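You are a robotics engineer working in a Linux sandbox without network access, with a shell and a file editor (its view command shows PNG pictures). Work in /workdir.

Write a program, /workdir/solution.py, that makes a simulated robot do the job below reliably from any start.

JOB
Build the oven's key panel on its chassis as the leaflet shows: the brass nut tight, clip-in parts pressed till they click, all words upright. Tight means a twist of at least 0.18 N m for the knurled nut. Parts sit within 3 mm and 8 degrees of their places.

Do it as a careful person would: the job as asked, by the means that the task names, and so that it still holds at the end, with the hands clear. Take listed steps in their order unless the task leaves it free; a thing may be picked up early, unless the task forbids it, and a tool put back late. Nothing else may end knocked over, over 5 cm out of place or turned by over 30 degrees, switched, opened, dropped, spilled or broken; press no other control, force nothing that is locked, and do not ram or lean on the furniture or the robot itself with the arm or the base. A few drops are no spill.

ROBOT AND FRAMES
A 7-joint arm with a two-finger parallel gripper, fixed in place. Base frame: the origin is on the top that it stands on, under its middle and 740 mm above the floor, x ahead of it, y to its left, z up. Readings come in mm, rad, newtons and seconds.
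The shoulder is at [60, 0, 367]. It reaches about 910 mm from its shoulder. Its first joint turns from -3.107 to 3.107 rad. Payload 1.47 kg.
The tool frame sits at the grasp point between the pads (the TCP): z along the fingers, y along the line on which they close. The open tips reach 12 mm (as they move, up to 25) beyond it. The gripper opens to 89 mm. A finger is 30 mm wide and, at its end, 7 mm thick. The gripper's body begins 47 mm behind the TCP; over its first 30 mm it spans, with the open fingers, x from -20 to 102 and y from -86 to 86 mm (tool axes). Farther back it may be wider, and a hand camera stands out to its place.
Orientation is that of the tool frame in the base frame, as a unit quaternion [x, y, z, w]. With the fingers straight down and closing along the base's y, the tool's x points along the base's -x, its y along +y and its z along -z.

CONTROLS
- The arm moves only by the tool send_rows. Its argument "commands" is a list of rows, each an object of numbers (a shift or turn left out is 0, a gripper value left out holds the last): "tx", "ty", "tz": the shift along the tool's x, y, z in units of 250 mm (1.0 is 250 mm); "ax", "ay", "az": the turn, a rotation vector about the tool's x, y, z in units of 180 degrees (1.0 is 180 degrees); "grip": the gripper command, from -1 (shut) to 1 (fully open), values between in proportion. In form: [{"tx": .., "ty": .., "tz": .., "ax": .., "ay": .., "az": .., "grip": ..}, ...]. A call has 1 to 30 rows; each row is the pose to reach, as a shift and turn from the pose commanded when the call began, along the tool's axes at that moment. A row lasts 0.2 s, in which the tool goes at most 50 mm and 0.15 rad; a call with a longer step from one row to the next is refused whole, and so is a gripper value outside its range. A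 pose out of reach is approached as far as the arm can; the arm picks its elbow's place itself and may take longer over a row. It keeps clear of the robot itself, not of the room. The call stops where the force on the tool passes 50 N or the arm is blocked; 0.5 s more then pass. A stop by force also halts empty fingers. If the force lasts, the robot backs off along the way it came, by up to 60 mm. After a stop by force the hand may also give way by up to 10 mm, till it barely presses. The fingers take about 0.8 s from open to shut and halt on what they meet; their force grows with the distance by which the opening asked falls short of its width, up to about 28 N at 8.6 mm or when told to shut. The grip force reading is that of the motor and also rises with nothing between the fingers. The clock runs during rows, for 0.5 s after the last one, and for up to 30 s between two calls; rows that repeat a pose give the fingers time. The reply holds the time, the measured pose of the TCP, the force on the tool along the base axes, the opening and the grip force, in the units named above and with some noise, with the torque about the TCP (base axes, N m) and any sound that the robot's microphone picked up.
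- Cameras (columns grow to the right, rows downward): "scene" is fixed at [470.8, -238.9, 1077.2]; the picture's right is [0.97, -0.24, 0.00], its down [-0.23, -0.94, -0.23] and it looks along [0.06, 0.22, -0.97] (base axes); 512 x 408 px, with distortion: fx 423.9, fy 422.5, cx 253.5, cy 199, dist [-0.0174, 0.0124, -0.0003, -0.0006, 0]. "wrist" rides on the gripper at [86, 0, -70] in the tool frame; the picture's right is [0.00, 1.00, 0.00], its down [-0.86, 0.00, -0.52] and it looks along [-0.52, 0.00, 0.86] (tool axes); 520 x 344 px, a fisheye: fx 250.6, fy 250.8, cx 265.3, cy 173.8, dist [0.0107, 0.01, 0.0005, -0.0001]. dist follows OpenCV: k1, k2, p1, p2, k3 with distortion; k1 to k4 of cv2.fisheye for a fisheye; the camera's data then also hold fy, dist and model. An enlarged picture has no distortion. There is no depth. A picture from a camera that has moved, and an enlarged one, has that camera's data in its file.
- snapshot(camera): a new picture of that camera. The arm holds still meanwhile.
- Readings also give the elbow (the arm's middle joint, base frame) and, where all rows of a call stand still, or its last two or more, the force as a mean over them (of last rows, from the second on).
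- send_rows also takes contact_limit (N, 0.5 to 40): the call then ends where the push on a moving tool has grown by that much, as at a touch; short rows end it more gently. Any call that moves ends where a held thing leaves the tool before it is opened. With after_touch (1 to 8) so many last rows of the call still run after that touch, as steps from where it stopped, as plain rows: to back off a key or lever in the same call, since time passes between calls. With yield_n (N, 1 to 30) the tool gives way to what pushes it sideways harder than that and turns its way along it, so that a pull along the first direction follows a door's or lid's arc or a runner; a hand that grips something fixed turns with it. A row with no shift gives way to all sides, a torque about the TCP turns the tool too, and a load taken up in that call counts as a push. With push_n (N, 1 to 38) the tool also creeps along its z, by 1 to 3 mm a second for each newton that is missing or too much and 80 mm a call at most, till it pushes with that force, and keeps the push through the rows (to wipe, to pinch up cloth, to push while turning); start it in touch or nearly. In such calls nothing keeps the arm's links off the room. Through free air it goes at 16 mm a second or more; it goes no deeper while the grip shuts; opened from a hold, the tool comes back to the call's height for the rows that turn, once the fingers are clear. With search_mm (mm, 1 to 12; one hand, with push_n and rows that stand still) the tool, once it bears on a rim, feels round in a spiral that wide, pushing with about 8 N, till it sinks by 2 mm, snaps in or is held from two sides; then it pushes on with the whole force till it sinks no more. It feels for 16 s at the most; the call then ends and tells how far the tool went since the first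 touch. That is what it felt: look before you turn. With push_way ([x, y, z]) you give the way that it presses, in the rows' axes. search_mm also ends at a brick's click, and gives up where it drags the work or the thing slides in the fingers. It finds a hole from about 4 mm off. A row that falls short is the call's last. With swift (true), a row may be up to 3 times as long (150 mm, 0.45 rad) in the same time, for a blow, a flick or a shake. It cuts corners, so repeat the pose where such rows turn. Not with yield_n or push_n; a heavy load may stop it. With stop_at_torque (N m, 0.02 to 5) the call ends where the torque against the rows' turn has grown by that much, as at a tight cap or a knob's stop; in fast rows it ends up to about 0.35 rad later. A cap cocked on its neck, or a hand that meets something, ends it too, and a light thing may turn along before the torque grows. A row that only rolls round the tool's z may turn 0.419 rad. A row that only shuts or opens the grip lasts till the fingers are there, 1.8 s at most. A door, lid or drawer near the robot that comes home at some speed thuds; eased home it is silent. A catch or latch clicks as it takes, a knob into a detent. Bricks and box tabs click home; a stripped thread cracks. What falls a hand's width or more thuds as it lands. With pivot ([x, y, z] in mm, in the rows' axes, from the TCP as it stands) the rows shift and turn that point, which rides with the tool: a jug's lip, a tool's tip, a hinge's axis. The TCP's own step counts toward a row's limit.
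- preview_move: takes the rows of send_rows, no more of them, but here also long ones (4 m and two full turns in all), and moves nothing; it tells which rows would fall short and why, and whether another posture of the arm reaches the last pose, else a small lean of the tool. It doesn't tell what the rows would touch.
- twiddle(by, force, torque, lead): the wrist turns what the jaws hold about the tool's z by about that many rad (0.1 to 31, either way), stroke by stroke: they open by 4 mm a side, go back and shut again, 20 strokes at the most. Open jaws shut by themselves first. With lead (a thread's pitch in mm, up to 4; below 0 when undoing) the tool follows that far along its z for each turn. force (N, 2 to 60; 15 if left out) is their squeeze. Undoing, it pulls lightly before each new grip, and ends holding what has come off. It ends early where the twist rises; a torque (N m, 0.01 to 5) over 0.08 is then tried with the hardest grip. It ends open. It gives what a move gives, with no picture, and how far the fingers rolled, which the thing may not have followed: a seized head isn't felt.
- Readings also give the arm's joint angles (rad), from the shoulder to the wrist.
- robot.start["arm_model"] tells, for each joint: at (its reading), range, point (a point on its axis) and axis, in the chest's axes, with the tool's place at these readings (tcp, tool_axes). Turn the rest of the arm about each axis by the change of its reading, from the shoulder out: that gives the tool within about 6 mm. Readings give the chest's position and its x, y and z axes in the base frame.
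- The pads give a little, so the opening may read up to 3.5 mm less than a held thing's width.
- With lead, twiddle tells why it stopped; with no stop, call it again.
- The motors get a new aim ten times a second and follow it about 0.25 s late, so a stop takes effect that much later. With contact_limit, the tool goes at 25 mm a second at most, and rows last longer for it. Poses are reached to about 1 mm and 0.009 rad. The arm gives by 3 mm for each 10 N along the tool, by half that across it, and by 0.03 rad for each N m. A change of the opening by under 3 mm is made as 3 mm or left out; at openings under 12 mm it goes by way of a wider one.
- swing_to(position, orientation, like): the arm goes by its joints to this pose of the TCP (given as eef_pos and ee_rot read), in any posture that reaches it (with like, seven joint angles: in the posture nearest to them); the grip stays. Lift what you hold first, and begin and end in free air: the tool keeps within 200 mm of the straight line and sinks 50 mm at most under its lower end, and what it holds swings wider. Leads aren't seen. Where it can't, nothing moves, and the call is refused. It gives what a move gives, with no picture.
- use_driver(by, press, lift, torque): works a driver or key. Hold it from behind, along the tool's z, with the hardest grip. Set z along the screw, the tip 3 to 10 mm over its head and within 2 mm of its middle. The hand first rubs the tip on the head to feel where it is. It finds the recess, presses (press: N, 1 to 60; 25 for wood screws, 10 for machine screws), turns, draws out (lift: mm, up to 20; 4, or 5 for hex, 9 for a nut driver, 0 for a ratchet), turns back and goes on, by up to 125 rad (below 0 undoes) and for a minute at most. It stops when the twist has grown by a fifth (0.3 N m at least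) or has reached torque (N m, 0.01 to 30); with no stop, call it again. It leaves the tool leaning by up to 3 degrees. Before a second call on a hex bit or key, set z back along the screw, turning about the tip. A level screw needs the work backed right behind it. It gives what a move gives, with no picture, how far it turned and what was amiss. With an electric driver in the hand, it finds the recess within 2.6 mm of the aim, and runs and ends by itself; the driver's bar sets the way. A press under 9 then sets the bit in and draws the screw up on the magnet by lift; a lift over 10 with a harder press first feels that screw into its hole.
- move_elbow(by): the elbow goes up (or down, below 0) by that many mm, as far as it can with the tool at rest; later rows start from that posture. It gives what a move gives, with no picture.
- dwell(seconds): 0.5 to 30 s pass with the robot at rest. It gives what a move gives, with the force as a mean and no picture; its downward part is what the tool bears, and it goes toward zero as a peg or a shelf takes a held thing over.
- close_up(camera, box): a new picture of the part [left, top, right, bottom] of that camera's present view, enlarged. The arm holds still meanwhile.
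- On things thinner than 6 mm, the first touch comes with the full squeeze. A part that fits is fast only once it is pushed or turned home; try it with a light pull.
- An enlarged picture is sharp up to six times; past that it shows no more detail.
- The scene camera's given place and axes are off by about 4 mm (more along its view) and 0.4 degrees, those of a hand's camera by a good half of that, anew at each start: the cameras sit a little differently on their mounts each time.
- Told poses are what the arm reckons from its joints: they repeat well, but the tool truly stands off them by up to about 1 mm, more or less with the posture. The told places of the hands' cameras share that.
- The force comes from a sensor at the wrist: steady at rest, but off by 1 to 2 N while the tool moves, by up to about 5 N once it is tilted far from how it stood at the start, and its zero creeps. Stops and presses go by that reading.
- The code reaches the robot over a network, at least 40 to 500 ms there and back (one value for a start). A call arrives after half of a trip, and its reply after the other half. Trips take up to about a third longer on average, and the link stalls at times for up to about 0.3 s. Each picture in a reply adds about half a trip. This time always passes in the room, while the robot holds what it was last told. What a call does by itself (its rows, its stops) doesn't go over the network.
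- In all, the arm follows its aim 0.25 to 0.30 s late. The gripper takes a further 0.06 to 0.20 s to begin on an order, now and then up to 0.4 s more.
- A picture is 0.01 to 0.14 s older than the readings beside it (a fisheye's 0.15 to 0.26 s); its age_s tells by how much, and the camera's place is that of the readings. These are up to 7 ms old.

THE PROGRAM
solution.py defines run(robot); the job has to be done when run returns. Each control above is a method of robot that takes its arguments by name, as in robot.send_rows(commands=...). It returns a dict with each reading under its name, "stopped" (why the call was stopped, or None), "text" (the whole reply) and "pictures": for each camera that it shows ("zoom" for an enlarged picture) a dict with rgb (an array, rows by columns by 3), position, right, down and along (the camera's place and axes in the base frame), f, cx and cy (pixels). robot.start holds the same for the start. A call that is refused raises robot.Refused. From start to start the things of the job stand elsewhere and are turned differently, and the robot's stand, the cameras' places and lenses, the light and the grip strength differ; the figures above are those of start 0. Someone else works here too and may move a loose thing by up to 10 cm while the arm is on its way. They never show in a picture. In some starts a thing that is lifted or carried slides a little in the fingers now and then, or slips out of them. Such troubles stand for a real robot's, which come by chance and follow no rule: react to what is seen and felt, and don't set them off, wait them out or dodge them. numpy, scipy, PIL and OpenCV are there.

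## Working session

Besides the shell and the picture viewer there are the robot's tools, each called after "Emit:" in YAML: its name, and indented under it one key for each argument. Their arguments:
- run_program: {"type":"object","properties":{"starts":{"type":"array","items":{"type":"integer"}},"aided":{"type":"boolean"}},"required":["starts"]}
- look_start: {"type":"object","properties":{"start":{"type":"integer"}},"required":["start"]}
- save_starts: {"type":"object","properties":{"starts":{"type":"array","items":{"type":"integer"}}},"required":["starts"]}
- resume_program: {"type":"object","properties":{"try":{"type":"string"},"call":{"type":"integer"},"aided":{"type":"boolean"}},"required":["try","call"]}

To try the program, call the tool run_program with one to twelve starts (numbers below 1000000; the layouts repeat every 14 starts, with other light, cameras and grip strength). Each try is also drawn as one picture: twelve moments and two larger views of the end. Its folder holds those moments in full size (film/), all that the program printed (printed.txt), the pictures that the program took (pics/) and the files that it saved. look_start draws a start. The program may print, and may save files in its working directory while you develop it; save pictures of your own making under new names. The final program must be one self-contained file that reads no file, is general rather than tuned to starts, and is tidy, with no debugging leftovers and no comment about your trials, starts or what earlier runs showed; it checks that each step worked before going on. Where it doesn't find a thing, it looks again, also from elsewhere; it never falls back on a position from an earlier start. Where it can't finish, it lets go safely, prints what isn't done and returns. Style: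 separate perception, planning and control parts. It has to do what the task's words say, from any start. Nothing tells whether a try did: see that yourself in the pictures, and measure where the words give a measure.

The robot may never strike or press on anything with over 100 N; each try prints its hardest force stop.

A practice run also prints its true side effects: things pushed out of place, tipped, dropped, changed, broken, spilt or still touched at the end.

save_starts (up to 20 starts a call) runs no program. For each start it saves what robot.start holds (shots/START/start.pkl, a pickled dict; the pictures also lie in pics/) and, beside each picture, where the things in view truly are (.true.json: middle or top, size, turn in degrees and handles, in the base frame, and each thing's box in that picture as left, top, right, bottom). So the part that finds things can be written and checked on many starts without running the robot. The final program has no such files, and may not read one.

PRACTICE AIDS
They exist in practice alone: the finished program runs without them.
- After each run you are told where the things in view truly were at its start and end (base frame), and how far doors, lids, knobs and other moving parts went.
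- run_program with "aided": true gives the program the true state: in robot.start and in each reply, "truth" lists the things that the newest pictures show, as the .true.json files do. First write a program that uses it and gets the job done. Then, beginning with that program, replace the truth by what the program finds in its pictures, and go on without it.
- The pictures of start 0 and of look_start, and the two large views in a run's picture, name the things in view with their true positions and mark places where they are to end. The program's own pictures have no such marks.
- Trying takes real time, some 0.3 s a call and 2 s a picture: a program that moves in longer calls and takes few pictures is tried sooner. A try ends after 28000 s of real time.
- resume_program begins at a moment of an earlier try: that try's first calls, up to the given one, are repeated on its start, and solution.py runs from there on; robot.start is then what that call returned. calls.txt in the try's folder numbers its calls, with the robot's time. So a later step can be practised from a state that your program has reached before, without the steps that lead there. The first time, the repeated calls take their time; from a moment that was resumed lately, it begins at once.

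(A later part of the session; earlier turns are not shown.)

```bash
cd /workdir; cat src/36_track.py src/39_scene.py src/50_kinematics.py src/52_plan.py
```

```text
def track(shape, view, guess, reach, turns, slack, covers, axes=((1, 0, 0), (0, 1, 0))):
    """Fit a shape that lies within reach of a guess, in the plane of two axes and with one of a few turns."""
    scale = view.pixels_per_mm(guess[:3, 3])
    step = max(reach / 9, 1.5 / scale)
    guesses = [guess @ pose(turn=turn) for turn in turns]
    rounds = ((max(4, 1.2 * step * scale), 3), (4, 2), (3, 1.5))
    fits = [refine(shape, [view], start, slack, covers, rounds)
            for start in search(shape, view, guesses, grid(reach, step, axes), round(0.7 * step * scale), covers, 2)]
    return max(fits, key=lambda fit: fit.score)


def sight_standing(kin, view, guess, table, covers):
    """A closer sight of what stands upright at the guessed pose, which is one of a few parts of the same build."""
    body = kin[0].body
    turns = [(0, 0, 0)] if body.round else [(0, 0, turn) for turn in np.radians(np.arange(-9, 10, 3))]
    fit = track(body.shape, view, guess, 10, turns, (2, 2, 0.2, 0.002, 0.002, 0.05), covers)
    fit.pose = flat_pose(*fit.pose[:2, 3], guess[2, 3], yaw_of(fit.pose))
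    return max((judge(part, view, fit, table) for part in kin), key=lambda sighting: sighting.quality)


def has_slid(body, place, before, after):
    """Whether a held body has moved in the fingers between two views of the hand camera; its place is that in the first."""
    hand = before.hand[0]
    eye, middle, across = before.pose[:3, 3], apply(place, (0, 0, body.size[2] / 2)), hand[1][:3, 1]
    plane, along = pose(middle), unit(middle - eye)
    plane[:3, :3] = np.c_[across, np.cross(along, across), along]
    xs, ys = (np.arange(-half, half, 0.2) for half in (body.size[1] / 2 + 1, (body.size[0] + body.size[2]) / 2 + 8))
    beyond = 2 * apply(plane, [(x, y, 0) for y in ys for x in xs]) - eye
    covered = lambda shape, T, margin: shape.hides(apply(inverse(T), beyond), apply(inverse(T), eye), margin)
    rows, columns = np.nonzero((covered(body.solid, place, 0.5) & ~covered(*hand, 0.8)).reshape(len(ys), len(xs)))
    steps = []
    for view in (before, after):
        flat = view.flat(view.pose @ inverse(before.pose) @ plane, xs, ys, view.shade)[0]
        slope = np.linalg.norm(ndimage.gaussian_filter(flat, (1.2, 2.5, 0), order=(1, 0, 0)), axis=2)
        steps.append(slope / (slope + 0.08))
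    shifts = np.arange(-40, 41)
    likeness = np.array([np.corrcoef(steps[0][rows, columns], steps[1][np.clip(rows + by, 0, len(ys) - 1), columns])[0, 1]
                         for by in shifts])
    return likeness[np.abs(shifts) <= 2].max() < max(likeness.max() - 0.08, 0.12)


@dataclass
class Scene:
    """What is known of the bench."""
    chassis: np.ndarray
    table: np.ndarray                              # its colour
    edge: float                                    # its front edge, as a y of the chassis' frame
    fixtures: list                                 # (shape, pose) of what is never moved
    loose: dict = field(default_factory=dict)      # poses of the parts on the table
    fitted: list = field(default_factory=list)     # the parts on the chassis

    def things(self, but=None, fixtures=True):
        parts = {**self.loose, **{part: self.seat(part) for part in self.fitted}}
        return ([(CHASSIS, self.chassis)] + self.fixtures * fixtures
                + [(part.body.solid, place) for part, place in parts.items() if part is not but])

    def from_edge(self, points):
        """How far points lie inside the table's front edge."""
        return apply(inverse(self.chassis), points)[..., 1] - self.edge

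    def assembly(self):
        """The chassis and the parts on it as one shape."""
        shape = Shape().add(CHASSIS, (0, 0, 0))
        for part in self.fitted:
            shape.add(part.body.shape, part.seat)
        return shape

    def seat(self, part):
        return self.chassis @ flat_pose(*part.seat, part.turn)

    def in_guides(self, part):
        """Whether a loose part is on its place, the right way round, and needs a push at the most."""
        offset = inverse(self.seat(part)) @ self.loose[part]
        turn = 0.0 if part.body.round else wrap(yaw_of(offset), np.pi * (1 + part.worded))
        upright = (abs(offset[2, 2]) if part.body.either_end else offset[2, 2]) > 0.98
        x, y, z = apply(offset, part.body.centre) - part.body.centre
        return upright and abs(turn) < 0.12 and np.hypot(x, y) < 2.8 and z < (part.body.guided + 0.5 if part.joint == "clip" else 2.0)

    def mark_fitted(self, part):
        del self.loose[part]
        self.fitted.append(part)


# =============================================================================
# Planning: what the arm reaches, what the hand would meet, and how to take a part
# =============================================================================

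class Kinematics:
    """The arm's joints, from the model that the robot gives at the start."""

    # Joint angles to start from, and the joint that keeps its angle. The first posture has the elbow up. Two turn
    # the wrist outward, which lets the hand come close to the robot's stand, and two swing the elbow aside.
    POSTURES = [((0, 0.4, 0, 2.0, 0, 0.8, 0), 2), ((0, 0.4, 0, 2.9, 2.5, 0.1, 0), 4), ((0, 0.4, 0, 2.9, -2.5, 0.1, 0), 4),
                ((0, 0.4, 0.7, 2.0, 0, 0.8, 0), 2), ((0, 0.4, -0.7, 2.0, 0, 0.8, 0), 2)]

    def __init__(self, start):
        model = start["arm_model"]
        chest = pose(start["chest position"])
        chest[:3, :3] = np.transpose(start["chest axes"])
        self.zero, self.limits = np.array(model["at"]), np.array(model["range"])
        self.points, self.axes = apply(chest, model["point"]), unit(model["axis"]) @ chest[:3, :3].T
        self.tool = pose(apply(chest, model["tcp"]))
        self.tool[:3, :3] = chest[:3, :3] @ Rotation.from_matrix(np.transpose(model["tool_axes"])).as_matrix()

    def forward(self, joints):
        """Tool poses, joint points and joint axes for rows of joint angles."""
        T = np.tile(np.eye(4), (len(joints), 1, 1))
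        points, axes = [], []
        for point, axis, angle in zip(self.points, self.axes, (joints - self.zero).T):
            points.append(T[:, :3, :3] @ point + T[:, :3, 3])
            axes.append(T[:, :3, :3] @ axis)
            step = np.tile(np.eye(4), (len(joints), 1, 1))
            step[:, :3, :3] = Rotation.from_rotvec(angle[:, None] * axis).as_matrix()
            step[:, :3, 3] = point - step[:, :3, :3] @ point
            T = T @ step
        return T @ self.tool, np.stack(points, 1), np.stack(axes, 1)

    def solve(self, goals, posture=0):
        """Joint angles for tool poses in one of the postures, and whether each is reached with something to spare."""
        goals = np.reshape(goals, (-1, 4, 4))
        wrist = goals[:, :3, 3] - 200 * goals[:, :3, 2] - self.points[0]
        seed, kept = self.POSTURES[posture]
        joints = np.tile(np.array(seed, float), (len(goals), 1))
        azimuth = np.arctan2(wrist[:, 1], wrist[:, 0])
        joints[:, 0] = azimuth - 0.7 * joints[:, 2]
        joints[:, 6] = wrap(azimuth - joints[:, 4] - np.arctan2(goals[:, 1, 1], goals[:, 0, 1]) + np.pi / 2)
        joints, within = self.follow(goals, joints, kept)
        return joints, within & (np.abs(joints[:, 1] - seed[1]) < (0.6 if kept == 4 else 1.6))

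    def follow(self, goals, joints, kept=None):
        """Like solve, but from given joint angles."""
        joints, free = joints.copy(), np.arange(7) != kept
        for _ in range(30):
            tools, points, axes = self.forward(joints)
            turn = Rotation.from_matrix(goals[:, :3, :3] @ tools[:, :3, :3].transpose(0, 2, 1)).as_rotvec()
            miss = np.c_[goals[:, :3, 3] - tools[:, :3, 3], 300 * turn]
            if np.abs(miss).max() < 0.05:
                break
            slopes = np.concatenate([np.cross(axes, tools[:, None, :3, 3] - points), 300 * axes], 2)[:, free]
            step = np.linalg.solve(slopes @ slopes.transpose(0, 2, 1) + 100 * np.eye(free.sum()), slopes @ miss[..., None])[..., 0]
            joints[:, free] += step / np.maximum(np.abs(step).max(1, keepdims=True) / 0.5, 1)
        joints[:, 6] = wrap(joints[:, 6])
        shoulder, elbow, wrist = points[:, 1], points[:, 3], points[:, 5]
        length = lambda v: np.linalg.norm(v, axis=1)
        spare = length(elbow - shoulder) + length(wrist - elbow) - length(wrist - shoulder)
        within = ((joints > self.limits[:, 0] + 0.08) & (joints < self.limits[:, 1] - 0.08)).all(1)
        return joints, within & (length(miss) < 1.0) & (spare > 8)

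    def trace(self, path, joints):
        """Joint angles along a path of tool poses, with the elbow up where it can be; None where the arm can't follow."""
        rows = [joints]
        for goal in path:
            for seed, kept in ((rows[-1] * (1, 1, 0.8, 1, 1, 1, 1), 2), (rows[-1], None)):
                (angles,), (within,) = self.follow(goal[None], seed[None], kept)
                if within and np.abs(angles - rows[-1]).max() < 0.6:
                    rows.append(angles)
                    break
            else:
                return None
        return np.array(rows[1:])


STANDOFF = 75.0    # how far back along the fingers a reach begins and ends
CARRY_HEIGHT = 30.0    # of a carried part over the table; the tallest loose part passes under it


def clearance(things, points, pads, reach=12.0, floor=True):
    """For each row of points, how far it keeps from the things, less each point's pad; reach at the most."""
    pads = np.broadcast_to(pads, points.shape[:-1])
    gaps = np.minimum(points[..., 2] - pads + 3.0 if floor else pads + reach, reach)
    grow, low, high = reach + pads.max(), points.min((0, 1)), points.max((0, 1))
    for shape, place in things:
        corners = apply(place, box_corners(*shape.bounds))
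        first, last = corners.min(0) - grow, corners.max(0) + grow
        if (first < high).all() and (last > low).all():
            near = points[..., 2] < last[2]
            near[near] = ((points[near] > first) & (points[near] < last)).all(-1)
            if near.any():
                gaps[near] = np.minimum(gaps[near], shape.gap(apply(inverse(place), points[near])) - pads[near])
    return gaps.min(-1)


@lru_cache(maxsize=None)
def hand_points(opening, step):
    """Points over the hand, each with the room that it needs."""
    fingers, palm = finger_shape(opening).skin(step), palm_shape(opening).skin(20.0)
    return np.r_[fingers, palm], np.r_[np.zeros(len(fingers)), np.full(len(palm), 4.0)]


def carried(tools, points):
    return points @ tools[:, :3, :3].transpose(0, 2, 1) + tools[:, None, :3, 3]


def backed(tool, by):
    return tool @ pose((0, 0, -by))


@dataclass
class Grasp:
    place: np.ndarray            # the part's pose
    hold: np.ndarray             # the tool's pose in the part's frame
    widths: tuple                # the least and the most that the shut jaws may read
    opening: float
    direct: bool                 # the part can be fitted as it is held
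    cost: float
    landing: tuple = (np.eye(4), np.eye(4))    # on a spot of the table: its pose as it is let go, and as it comes to lie
    joints: np.ndarray = None    # of the arm at the standoff

    @property
    def tool(self):
        return self.place @ self.hold


def hold_on(body, across, pitch, offset, tips):
    """A hold across the body's width (0) or length (1), or None where the pads would get too little of it."""
    width, length = body.size[1 - across], body.size[across]
    turn = tool_pose((0, 0, 0), across * np.pi / 2, pitch)
    tip = tip_reach(width)
    height = tips - apply(turn, [(-15, 0, tip), (15, 0, tip)])[:, 2].min()
    pad = apply(turn, list(itertools.product(np.arange(-14, 15.0), [0], tip - np.arange(2.5, 25)))) + height * UP
    pad = pad[pad[:, 2] < body.deck][:, [across, 2]]
    if len(pad) == 0:
        return None
    middle = pad[:, 0].mean() - offset
    bite = pad[np.abs(pad[:, 0] - middle) < (1.5 if body.round else length / 2 - 2)]
    if len(bite) < (8 if body.round else 24) or np.ptp(bite[:, 1]) < 2.0:
        return None
    return shifted(turn, height * UP - middle * heading(across * np.pi / 2))


def settled(hold):
    """A hold as it is once the pads have turned the part square to them and centred it."""
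    hold = flat_pose(0, 0, 0, -wrap(np.arctan2(hold[1, 1], hold[0, 1]), np.pi / 2)) @ hold
    return hold @ pose((0, inverse(hold)[1, 3] + 4 * hold[2, 1], 0))


@lru_cache(maxsize=None)
def holds_for(body):
    """The ways to hold a body: (hold, least and most width between the pads, whether it suits the fitting, cost)."""
    holds = []
    heights = sorted({body.tips, 2.0, max(body.deck - 5.5, 2.0)})
    for across, pitch, offset, tips in itertools.product(
            (0,) if body.round else (0, 1), (0, 15, 25, 35, 45, 55, -12, -20), (0, -4, 4, -8, 8, -12, 12, -16, 16), heights):
        width, hold = body.size[1 - across], hold_on(body, across, np.radians(pitch), offset, tips)
        if hold is None or width > FULL_OPENING - 4:
            continue
        suits = across == 0 and pitch == 0 and abs(offset) <= 4 and tips >= body.tips
        cost = 0.3 * abs(offset) + abs(pitch) / 12 + 0.5 * across + (0.4 * (tips - body.tips) if suits else 0.15 * tips)
        holds.append((hold, (width, width), suits, cost))
        if offset == 0 and tips == 2.0 and width > 20:
            holds += [(*askew, False, cost + extra) for *askew, extra in askew_holds(body, hold, width)]
    return holds


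def askew_holds(body, hold, width):
    """For tight corners: the hand leans towards one finger, or is turned against the part's sides."""
    tip = tip_reach(width)
    for lean, twist in itertools.product(np.radians((0, 7, -7)), np.radians((0,) if body.round else (0, 15, -15, 30, -30))):
        span = (width + 30 * abs(np.sin(twist))) / np.cos(twist) + 12 * abs(lean)
        if (lean or twist) and span < FULL_OPENING - 4 and (span * abs(np.sin(twist)) + 30 < max(body.size[:2]) or not twist):
            leaning = shifted(hold @ pose((0, 0, tip), (lean, 0, 0)) @ pose((0, 0, -tip)), abs(lean) * (span / 2 + 10) * UP)
            yield flat_pose(0, 0, 0, twist) @ leaning, (width, span), 40 * abs(lean) + 12 * abs(twist)


def stands(place):
    """Whether a part at this pose stands upright on the table."""
    return place[2, 2] > 0.99 and place[2, 3] < 2.5


def on_ground(body, turn):
    """The pose of a body, turned so, that touches the table under its centre."""
    place = pose(turn=turn_of(turn)) @ pose(-body.centre)
    return shifted(place, -apply(place, body.corners())[:, 2].min() * UP)


def landings(body, held):
    """Ways to put down a body that lies so in the tool frame: (pitch of the hand, landing, cost).

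    It may be let go on an edge, if it is sure to fall from there on one of its faces.
    """
    for pitch in np.radians(np.arange(-30, 59, 4)):
        let_go = on_ground(body, tool_pose((0, 0, 0), 0, pitch) @ held)
        rising = let_go[2, :3]
        _, beside, face = np.argsort(np.abs(rising))
        tilt = np.arccos(min(abs(rising[face]), 1.0))
        if tilt < np.clip(np.arctan2(body.size[beside], body.size[face]) - 0.24, 0.06, 0.45):
            lying = on_ground(body, turn_between(np.sign(rising[face]) * let_go[:3, face], UP) @ let_go)
            flips = 1 if face < 2 else 0 if rising[2] > 0 or body.either_end else 2
            if body.either_end and lying[2, 2] < -0.5:
                lying = np.eye(4)
            yield pitch, (let_go, lying), 12 * flips + 6 * tilt + 2 * abs(pitch)


def rescues(body, place, axis, side):
    """Grasps of a body that lies any way round, with the jaws closing along one of its axes."""
    width, across = body.size[axis], side * place[:3, axis]
    face = body.centre + grid(max(body.size) * 0.6, 1.0, np.delete(np.eye(3), axis, 0))
    face = face[np.all([body.solid.gap(face + np.eye(3)[axis] * by * (width / 2 - 0.3)) < 0 for by in (-1, 1)], axis=0)]
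    if len(face) == 0 or width > FULL_OPENING - 4:
        return
    for pitch in np.radians(np.arange(-25, 58, 5)):
        turn = tool_pose(apply(place, body.centre), np.arctan2(across[0], -across[1]), 0, -np.arcsin(across[2]))
        turn = turn @ pose(turn=(0, pitch, 0))
        held = inverse(turn) @ place
        contact = apply(held, face)[:, ::2]
        tips = np.array(list(itertools.product(np.arange(-18, 19, 3.0), contact[:, 1].min() + np.arange(6, 22, 1.5))))
        from_tips = contact - tips[:, None]
        bite = ((np.abs(from_tips[..., 0]) < 14) & (from_tips[..., 1] < -2.5)).sum(1)
        corners = np.insert(tips, 1, 0, axis=1)[:, None] + box_corners((-15, -width / 2 - 9, 0), (15, width / 2 + 9, 0))[::2]
        costs, ways = np.full(len(tips), np.inf), [None] * len(tips)
        for _, landing, cost in landings(body, held):
            better = (apply(landing[0] @ inverse(held), corners)[..., 2].min(1) > 1.0) & (cost < costs)
            costs[better], ways = cost, [landing if new else old for new, old in zip(better, ways)]
        costs += 100 / np.maximum(bite, 1) + 0.05 * np.abs(tips[:, 0]) + 2 * abs(pitch) + 4 * abs(across[2])
        for index in np.nonzero((bite >= 12) & (apply(turn, corners)[..., 2].min(1) > 1.2) & (costs < np.inf))[0]:
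            hold = inverse(held) @ pose((tips[index, 0], 0, tips[index, 1] - tip_reach(width)))
            for gap, gap_cost in ((4, 0), (2, 1.5)):
                yield Grasp(place, hold, (width, width + 1), min(width + 2 * gap, FULL_OPENING), False, costs[index] + gap_cost, ways[index])


class Planner:
    REGRASP_COST = 10.0

    def __init__(self, kinematics, scene):
        self.kinematics, self.scene = kinematics, scene

    def hand_room(self, tool, opening, things, backs=(0, 12, 28, 50, STANDOFF)):
        """The least clearance of the hand on its way along the fingers to a pose."""
        points, pads = hand_points(round(opening), 3.5)
        return clearance(things, carried(np.array([backed(tool, by) for by in backs]), points), pads).min()

    def arm_room(self, joints, opening, things, load=()):
        """The clearance of the hand, its load and the forearm for rows of joint angles."""
        tools, centres, _ = self.kinematics.forward(joints)
        points, pads = hand_points(round(opening), 8.0)
        points, pads = np.r_[points, np.reshape(load, (-1, 3))], np.r_[pads, np.zeros(len(load))]
        ends = [centres[:, 3], centres[:, 5], tools[:, :3, 3] - 150 * tools[:, :3, 2]]
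        links = np.stack([a + (b - a) * share for a, b in zip(ends, ends[1:]) for share in (0.25, 0.5, 0.75, 1)], 1)
        return np.minimum(clearance(things, carried(tools, points), pads), clearance(things, links, np.full(8, 55.0)))

    def reachable(self, tools):
        """Joint angles at the standoffs of tool poses, and the first posture (or -1) that gets from there to each pose."""
        ends = np.array([(backed(tool, STANDOFF), tool) for tool in tools])
        found, postures = np.zeros((len(ends), 7)), np.full(len(ends), -1)
        for posture, (_, kept) in enumerate(self.kinematics.POSTURES):
            left = (postures < 0) & (np.linalg.norm(ends[:, 1, :2, 3], axis=1) < (330 if kept == 4 else 760 if posture else np.inf))
            if left.any():
                joints, within = self.kinematics.solve(ends[left], posture)
                found[left] = joints[::2]
                postures[left] = np.where(within[::2] & within[1::2] & (np.abs(joints[::2] - joints[1::2]).max(1) < 1.0), posture, -1)
        return found, postures

    def suits_seat(self, part, hold, width):
        """Whether a part held so can be put home and let go."""
        tool = self.scene.seat(part) @ hold
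        return self.hand_room(tool, width + RELEASE, self.scene.things(part), (0,)) > 0.6

    def grasps(self, part, place):
        """Every grasp of a part at a pose, before the room and the arm's reach are considered."""
        body = part.body
        if not stands(place):
            for turn, axis, side in itertools.product(np.arange(0, np.pi, np.pi / 12) if body.round else (0,), range(3), (1, -1)):
                turned = place @ flat_pose(0, 0, 0, turn + (np.arctan2(place[2, 1], place[2, 0]) if body.round else 0))
                if abs(turned[2, axis]) < 0.55 and not (body.round and (axis == 0 or axis == 2 and turn)):
                    yield from rescues(body, turned, axis, side)
            return
        turns = np.arange(0, 2 * np.pi, np.pi / 12) - yaw_of(place) if body.round else (0, np.pi)
        for hold, widths, suits, cost in holds_for(body):
            suits = suits and self.suits_seat(part, hold, widths[0])
            for turn, (gap, gap_cost) in itertools.product(turns, ((5, 0), (3, 0.7), (1.8, 2))):
                turned = flat_pose(0, 0, 0, turn)
                direct = suits and not (part.worded and turn)
                frames = (place, turned @ hold) if part.worded else (place @ turned, hold)
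                yield Grasp(*frames, widths, min(widths[1] + 2 * gap, FULL_OPENING), direct,
                            cost + gap_cost + self.REGRASP_COST * (not direct))

    def grasp(self, part, joints_now, biases=()):
        """The best grasp of a loose part; biases are (tool pose, cost) pairs for grasps that are turned like that pose."""
        things, best = self.scene.things(part), None
        grasps = list(self.grasps(part, self.scene.loose[part]))
        for grasp, (tool, cost) in itertools.product(grasps, biases):
            grasp.cost += cost * (np.vdot(tool[:3, :3], grasp.tool[:3, :3]) > 1 + 2 * np.cos(0.2))
        grasps.sort(key=lambda grasp: grasp.cost)
        for first in range(0, len(grasps), 150):
            batch = grasps[first:first + 150]
            if best and batch[0].cost > best.cost:
                break
            for grasp, joints, posture in zip(batch, *self.reachable([grasp.tool for grasp in batch])):
                grasp.joints = joints
                grasp.cost += 0.5 * np.abs(joints - joints_now).max() + (posture > 0) * (2 + self.REGRASP_COST * grasp.direct)
                grasp.direct &= posture == 0
                if posture < 0 or (best and grasp.cost >= best.cost) or self.hand_room(grasp.tool, grasp.opening, things, (0,)) < 0.8:
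                    continue
                room = min(self.hand_room(grasp.tool, grasp.opening, things), self.arm_room(joints[None], grasp.opening, things)[0])
                grasp.cost += max(4.0 - room, 0) ** 2
                if room > 0.8 and (not best or grasp.cost < best.cost):
                    best = grasp
        return best

    def rest_spots(self, part, grasp, near):
        """Free spots of the table where a held part can be set down and then taken the way it is fitted, the best first."""
        scene, (let_go, lying) = self.scene, grasp.landing
        things, radius = scene.things(part), np.hypot(*part.body.size[:2]) / 2
        spots = apply(scene.chassis, list(itertools.product(np.arange(-270, 271, 15.0), np.arange(-165, 141, 15.0), [0]))) * (1, 1, 0)
        room = clearance(things, spots[:, None] + UP * [[6], [106]], np.zeros(2), 200.0, floor=False) - radius
        across = np.sign(apply(inverse(scene.chassis), spots)[:, 0]) != np.sign(apply(inverse(scene.chassis), near)[0])
        costs = np.linalg.norm(spots - near, axis=1) / 100 + 2 * across - np.minimum(room, 35) / 12
        following = sorted(self.grasps(part, lying), key=lambda grasp: grasp.cost)[:1 if stands(lying) else 12]
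        turns = yaw_of(grasp.tool) - yaw_of(let_go @ grasp.hold) + np.radians([0, 30, -30, 60, -60, 90, -90, 120, -120, 150, -150, 180])
        for index in [index for index in np.argsort(costs) if room[index] > 10 and scene.from_edge(spots[index]) > 60]:
            frames = [flat_pose(*spots[index], turn) for turn in turns]
            tools = np.array([[frame @ let_go @ grasp.hold] + [frame @ after.tool for after in following] for frame in frames])
            joints, postures = (values.reshape(tools.shape[:2] + values.shape[1:]) for values in self.reachable(tools.reshape(-1, 4, 4)))
            free = lambda i, j, opening: (postures[i, j] == 0 and self.hand_room(tools[i, j], opening, things) > 4
                                          and self.arm_room(joints[i, j][None], opening, things)[0] > 4)
            for i, frame in enumerate(frames):
                if free(i, 0, grasp.widths[1] + 10) and any(free(i, j + 1, after.opening) for j, after in enumerate(following)):
                    yield frame
                    break

    def vias(self, part, start, goal):
        """Points to go by, the best first: ways that are short and pass little over things or along the table's edge."""
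        vias = apply(self.scene.chassis, list(itertools.product(np.arange(-300, 301, 25.0), np.arange(-175, 151, 25.0), [0])))
        vias = np.r_[vias, [(start + goal) / 2]] * (1, 1, 0)
        shares, costs = (np.arange(10)[:, None] + 0.5) / 10, 0
        for end in (start * (1, 1, 0), goal * (1, 1, 0)):
            points = (vias[:, None] + shares * (end - vias[:, None])).reshape(-1, 3)
            gaps = clearance(self.scene.things(part), points[:, None] + UP * [[6], [85]], part.body.size[1] / 2, floor=False)
            risk = 2.5 * np.clip(1 - gaps / 12, 0, 1) + 4 * np.clip(1 - self.scene.from_edge(points) / 70, 0, 1)
            costs = costs + np.linalg.norm(end - vias, axis=1) * (1 + risk.reshape(len(vias), -1).mean(1))
        for _ in range(6):
            via = vias[np.argmin(costs)]
            costs = costs + 1000 * (np.linalg.norm(vias - via, axis=1) < 55)
            yield via

    def low_path(self, part, grasp, start, via, goal, turn, at_via):
        """Tool poses that take a held part by a via just over what stands on the way, turning it before or at the via."""
        body, centre = part.body, lambda place: apply(place, part.body.centre) * (1, 1, 0)
        tilt = turn_of(inverse(start) @ flat_pose(0, 0, 0, -turn) @ goal)
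        stops = [(centre(start), 0), (via, 0 if at_via else 1), (via, 1), (centre(goal), 1)]
        places = [start]
        for (a, first), (b, last) in zip(stops, stops[1:]):
            count = int(np.ceil(max(np.linalg.norm(b - a) / 24, (last - first) * (abs(turn) + np.linalg.norm(tilt)) / 0.135)))
            for share in np.arange(1, count + 1) / max(count, 1):
                done = first + share * (last - first)
                lying = on_ground(body, flat_pose(0, 0, 0, done * turn) @ start @ pose(turn=done * tilt))
                places.append(shifted(lying, a + share * (b - a) + CARRY_HEIGHT * UP))
        places[0] = shifted(on_ground(body, start), centre(start) + CARRY_HEIGHT * UP)
        points = np.r_[body.skin(), apply(grasp.hold, hand_points(round(grasp.widths[0]), 8.0)[0])]
        lifts = np.arange(0, 56, 5.0)
        tried = carried(np.array([shifted(place, lift * UP) for place in places for lift in lifts]), points)
        clear = clearance(self.scene.things(part, fixtures=False), tried, 0.0, floor=False).reshape(len(places), -1) > 7.5
        needed = ndimage.maximum_filter1d(np.where(clear.any(1), lifts[np.argmax(clear, 1)], lifts[-1]), 3)
        needed[0], needed[-1] = max(needed[0], start[2, 3] - places[0][2, 3]), max(needed[-1], goal[2, 3] - places[-1][2, 3])
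        return np.array([shifted(place, lift * UP) @ grasp.hold for place, lift in zip(places, needed)] + [goal @ grasp.hold])

    def carry(self, part, grasp, joints, start, goal):
        """A low path for a held part that the arm can follow from its present joint angles, or None."""
        things, load = self.scene.things(part), apply(inverse(grasp.hold), part.body.skin())
        turn = wrap(np.arctan2(*(goal @ grasp.hold)[1::-1, 1]) - np.arctan2(*(start @ grasp.hold)[1::-1, 1]))
        for via, at_via in itertools.product(self.vias(part, start[:3, 3], goal[:3, 3]), (False, True)):
            for way in (turn, turn - 2 * np.pi * np.sign(turn)):
                path = self.low_path(part, grasp, start, via, goal, way, at_via)
                angles = self.kinematics.trace(path, joints)
                if angles is not None:
                    room = self.arm_room(np.r_[joints[None], angles], grasp.widths[0], things, load)
                    if room[1:-1].min() > min(room[0] - 1, 5):
                        return path
                    break
        return None

    def raised(self, joints):
        """Joint angles for a few places above the tool, drawn more and more towards the middle of the arm's reach."""
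        tool = self.kinematics.forward(joints[None])[0][0]
        out = np.r_[tool[:2, 3] - self.kinematics.points[0, :2], 0]
        goals = [shifted(tool, up * UP + unit(out) * np.clip(470 - np.linalg.norm(out), -by, by))
                 for up, by in ((60, 0), (90, 50), (130, 110), (220, 200))]
        found, within = self.kinematics.follow(np.array(goals), np.tile(joints, (len(goals), 1)))
        return [[]] + [[angles] for angles in found[within]]

    def route(self, start, goal, opening, things, load=()):
        """Rows of joint angles that lead from the start to the goal, clear of the things."""
        middle = list(self.kinematics.solve(tool_pose(apply(self.scene.chassis, (0, -60, 280)), 0.0))[0])
        ways = [first + between + last for between in ([], middle) for first in self.raised(start) for last in self.raised(goal)]
        best = (-6.0, None)
        for way in sorted(ways, key=len):
            ends = np.array([start, *way, goal])
            path = np.concatenate([np.linspace(a, b, int(np.abs(b - a).max() / 0.06) + 2) for a, b in zip(ends, ends[1:])])
            room = self.arm_room(path, opening, things, load)
            spare = room.min() - min(room[0], room[-1], 10.0)
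            if spare > best[0]:
                best = (spare, ends[1:])
            if spare > -1.0:
                break
        return best[1]
```

```bash
cd /workdir; cat src/70_arm.py src/72_survey.py
```

```text
# =============================================================================
# Control: the arm
# =============================================================================

class Setback(Exception):
    """A step did not go as planned; it may be tried again."""


class Impasse(Exception):
    """The job can't be taken further."""


class Arm:
    """The robot's controls, with a record of the commanded pose that rows start from."""

    # How far the tool gives for each newton, along the axes outward from the robot, sideways and up.
    GIVE = np.array([[0.64, 0, 0.28], [0, 0.6, 0], [0.28, 0, 0.53]])

    def __init__(self, robot):
        self.robot, self.reading = robot, robot.start
        self.kinematics = Kinematics(robot.start)
        self.aim = self.tool
        self.lens = View(robot.start["pictures"]["wrist"])
        self.mount = inverse(self.tool) @ self.lens.told
        self.correction = np.eye(4)
        self.tare = np.zeros(3)
        self.heard = []

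    @property
    def tool(self):
        return pose(self.reading["eef_pos"], Rotation.from_quat(self.reading["ee_rot"]).as_rotvec())

    @property
    def opening(self):
        return self.reading["opening"]

    @property
    def joints(self):
        return np.array(self.reading["joint angles"])

    @property
    def force(self):
        return np.array(self.reading["wrist_force"]) - self.tare

    def call(self, control, **arguments):
        try:
            reply = getattr(self.robot, control)(**arguments)
        except self.robot.Refused as refusal:
            raise Setback(f"{control} was refused: {refusal}") from None
        if "eef_pos" in reply:
            self.reading = reply
        self.heard += re.findall(r"snap|click|pop|thud|crack", " ".join(re.findall(r"heard: (.*)", reply["text"])))
        return reply

    def poses(self, goals, step):
        """Poses that lead in short straight steps from the commanded one through the goals."""
        for here, goal in zip((self.aim, *goals), goals):
            change = inverse(here) @ goal
            shift, turn = change[:3, 3], turn_of(change)
            count = int(max(1, np.ceil(np.linalg.norm(shift) / step), np.ceil(np.linalg.norm(turn) / 0.14)))
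            yield from (here @ pose(shift * k / count, turn * k / count) for k in range(1, count + 1))

    def row(self, goal, opening):
        change = inverse(self.aim) @ goal
        row = dict(zip(("tx", "ty", "tz", "ax", "ay", "az"), np.r_[change[:3, 3] / 250, turn_of(change) / np.pi].tolist()))
        return row if opening is None else dict(row, grip=float(np.clip(2 * opening / FULL_OPENING - 1, -1, 1)))

    def move(self, *goals, opening=None, step=45.0, hold=0, **options):
        """Go through the goals, or stay, while the jaws go to an opening; returns whether the tool got there."""
        poses = list(self.poses(goals or (self.aim,), step))
        poses += poses[-1:] * hold
        for first in range(0, len(poses), 30):
            some = poses[first:first + 30]
            reply = self.call("send_rows", commands=[self.row(goal, opening) for goal in some], **options)
            if reply["stopped"] or "out of reach" in reply["text"]:
                self.aim = self.tool
                return False
            self.aim = some[-1]
        return True

    def feel(self, goal):
        """Go slowly towards a pose; returns whether the tool touched something on the way."""
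        self.tare = np.array(self.reading["wrist_force"])
        return not self.move(goal, step=2.0, contact_limit=4)

    def press(self, force):
        """Bear straight down on what the tool touches with about this force, and with none sideways."""
        x, y = self.tool[:2, 3] - self.kinematics.points[0, :2]
        axes = flat_pose(0, 0, 0, np.arctan2(y, x))[:3, :3]
        self.move(shifted(self.aim, axes @ self.GIVE @ axes.T @ (self.force - force * UP)), step=1.6, hold=1)

    def swing(self, joints):
        """Go by the joints, in a straight line; in shorter legs where the robot refuses the whole way."""
        for _ in range(10):
            start = self.joints
            for share in (1.0, 0.5, 0.25, 0.7, 0.35, 0.12):
                leg = start + share * (joints - start)
                goal = self.kinematics.forward(leg[None])[0][0]
                try:
                    reply = self.call("swing_to", position=goal[:3, 3].tolist(), like=leg.tolist(),
                                      orientation=Rotation.from_matrix(goal[:3, :3]).as_quat().tolist())
                except Setback:
                    continue
                self.aim = self.tool if reply["stopped"] else goal
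                if reply["stopped"]:
                    raise Setback(f"the arm was stopped on its way: {reply['stopped']}")
                if share == 1.0:
                    return
                break
            else:
                path = self.kinematics.forward(np.linspace(start, start + 0.25 * (joints - start), 5))[0]
                self.move(*path[1:], step=25)
        raise Setback("the arm found no way there")

    def camera_at(self, position, yaw, pitch):
        """The tool pose that puts the hand camera at a place; the angles are in degrees."""
        turn = tool_pose((0, 0, 0), np.radians(yaw), np.radians(pitch))
        return shifted(turn, np.array(position) - apply(turn, self.mount[:3, 3]))

    def camera_on(self, point, distance, yaw, pitch):
        """The tool pose that aims the hand camera at a point."""
        along = (self.camera_at(point, yaw, pitch) @ self.mount)[:3, 2]
        return self.camera_at(point - distance * along, yaw, pitch)

    def rest(self):
        self.call("dwell", seconds=0.5)

    def look(self, points=None):
        """A picture from the hand camera: the whole view, or an enlargement that holds these points."""
        if points is None:
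            picture = self.call("snapshot", camera="wrist")["pictures"]["wrist"]
        else:
            pixels = self.lens.pixels(apply(inverse(self.tool @ self.mount @ self.correction), points))
            middle, half = (pixels.max(0) + pixels.min(0)) / 2, np.maximum(np.ptp(pixels, axis=0) / 2, 40)
            middle = np.clip(middle, 20, self.lens.size - 20)
            box = np.r_[np.maximum(middle - half, 0), np.minimum(middle + half, self.lens.size - 1)]
            picture = self.call("close_up", camera="wrist", box=[int(value) for value in np.round(box)])["pictures"]["zoom"]
        return View(picture, self.correction, [(finger_shape(self.opening), self.tool)])


class Surveyor:
    """Moves the hand camera about and keeps the scene up to date."""

    def __init__(self, arm, parts):
        self.arm, self.parts = arm, parts
        self.scene = self.planner = None

    @property
    def wanted(self):
        return [part for part in self.parts if not self.scene or part not in self.scene.fitted]

    def travel(self, joints, held=None, hold=None):
        """Swing to joint angles by a way that is clear of all that is known."""
        load = apply(inverse(hold), held.body.skin()) if held else ()
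        way = self.planner.route(self.arm.joints, joints, self.arm.opening, self.scene.things(held), load)
        if way is None:
            raise Setback("no clear way was found")
        for stop in way:
            self.arm.swing(stop)

    def go(self, tool):
        """Take the empty hand to a pose and let it settle; returns whether it can get there."""
        joints, within = self.arm.kinematics.solve(tool)
        if not within[0] or (self.planner and self.planner.arm_room(joints, self.arm.opening, self.scene.things())[0] < 8):
            return False
        self.travel(joints[0]) if self.planner else self.arm.swing(joints[0])
        self.arm.rest()
        return True

    def find_bench(self):
        """Find the chassis and the two sheets from high above, and calibrate the hand camera on the chassis."""
        arm = self.arm
        arm.move(shifted(arm.aim, 80 * UP), opening=FULL_OPENING)
        for x, y in ((600, -20), (560, 180), (560, -220), (700, 0)):
            if self.go(arm.camera_at((x, y, 480), 0, 12)):
                overview = arm.look()
                chassis = find_chassis(CHASSIS, overview)
                if chassis.score * chassis.seen > 0.35:
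                    break
        else:
            raise Impasse("the chassis was not found")
        self.go(arm.camera_at(apply(chassis.pose, (100, 60, 425)), np.degrees(yaw_of(chassis.pose)) + 90, 35))
        behind = arm.look()
        self.scene = Scene(chassis.pose, table_colour(overview, chassis.pose), table_edge(overview, chassis.pose),
                           self.fixtures(behind, chassis.pose))
        self.planner = Planner(arm.kinematics, self.scene)
        views = []
        for yaw, y in ((90, 50), (150, 0), (0, 90), (-90, -60), (0, -90)):
            if self.go(chassis.pose @ tool_pose((0, y, 90), np.radians(yaw))):
                views.append(arm.look(apply(chassis.pose, [(x, np.clip(y + by, -135, 135), 0) for x in (-50, 50) for by in (-70, 70)])))
        arm.correction, fit = calibrate(CHASSIS, views, chassis.pose)
        behind.pose = behind.told @ arm.correction
        self.scene.chassis, self.scene.fixtures = fit.pose, self.fixtures(behind, fit.pose)

    @staticmethod
    def fixtures(view, chassis):
        return [(ROBOT_STAND, np.eye(4))] + [(sheet[0], find_sheet(sheet, view, chassis, []).pose) for sheet in SHEETS]

    def scan(self, region, parts):
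        """Sightings of parts that stand in a region (x0, y0, x1, y1) of the table."""
        x0, y0, x1, y1 = region
        view = self.arm.look(np.array([(x, y, 0) for x in (x0, x1) for y in (y0, y1)]))
        covers = [(CHASSIS, self.scene.chassis)] + self.scene.fixtures
        return find_parts(view, parts, self.scene, covers, (x0 - 40, y0 - 40, x1 + 40, y1 + 40))

    def survey(self, asides=(0, 90, -90)):
        """Look the whole table over for the parts that are not fitted yet; again from the sides while one is in doubt."""
        wanted, y, sightings = self.wanted, self.scene.chassis[1, 3], []
        self.arm.move(opening=FULL_OPENING)
        for aside in asides:
            for camera_x, x0, x1, pitch in ((330, 60, 340, 0), (420, 270, 550, 15), (640, 480, 760, 15), (800, 690, 970, 20)):
                if self.go(self.arm.camera_at((camera_x, y + aside, 450), 0, pitch)):
                    sightings += self.scan((x0, y - 270, x1, y + 30), wanted) + self.scan((x0, y - 10, x1, y + 290), wanted)
            found = assign(sightings)
            if all(part in found and found[part].sure for part in wanted):
                break
        self.scene.loose = {part: sighting.pose for part, sighting in found.items()}
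        return found

    def scan_round(self, part, point):
        """A sighting of a part that stands on the table not far from a point, or None."""
        x, y, _ = point
        if not self.go(self.arm.camera_at((np.clip(x + 60, 330, 800), y, 420), 0, 18 if x > 300 else 0)):
            return None
        known = [Sighting(other, place, 0.6, True) for other, place in self.scene.loose.items() if other.body is part.body]
        return assign(known + self.scan((x - 130, y - 130, x + 130, y + 130), [part, *self.scene.loose])).get(part)

    def hunt(self, part, point, reach=60):
        """A sighting of a part that lies any way round near a point, from views on up to four sides, or None."""
        point, reach, views = np.r_[point[:2], 18.0], reach + 0.3 * max(part.body.size), []
        for side in (-90, 0, 90, 180):
            for pitch, turn in itertools.product((-6, 10, 24, 45), (0, 25, -25)):
                if self.go(self.arm.camera_on(point, 215, side + turn, pitch)):
                    views.append(self.arm.look(point + grid(reach + 12, 12)))
                    break
        if len(views) < 2:
            return None
        sighting = find_fallen(part, views, point, reach, self.scene)
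        if stands(sighting.pose):
            sighting.pose = flat_pose(*sighting.pose[:2, 3], 0, yaw_of(sighting.pose))
        return sighting

    def searches(self, part, last, fallen):
        """Ever wider looks for a part: round its last place, all over the table, and on the chassis."""
        standing = lambda sighting: sighting if sighting and sighting.sure else None
        if last is not None:
            if not fallen:
                yield standing(self.scan_round(part, last[:3, 3]))
            yield self.hunt(part, last[:3, 3])
        seen = self.survey((0, 90)).get(part)
        if seen:
            yield self.hunt(part, seen.pose[:3, 3], 25) if fallen or not seen.sure else seen
        around = [] if last is None else [last[:3, 3] + 100 * heading(turn) for turn in np.arange(6) * np.pi / 3]
        for point in around + [apply(self.scene.chassis, (0, y, 0)) for y in (-85, 0, 85)]:
            yield self.hunt(part, point)

    def look_for(self, part, fallen):
        """Find a part again that is not where it was; returns whether its print was read."""
        last, best = self.scene.loose.pop(part, None), None
        self.arm.move(opening=FULL_OPENING)
        for sighting in self.searches(part, last, fallen):
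            best = sighting if sighting and (not best or sighting.quality > best.quality) else best
            if best and best.quality > 0.42:
                break
        if not best or best.quality < 0.3:
            raise Impasse(f"the {part.name} was not found")
        self.scene.loose[part] = best.pose
        return best.legible
```

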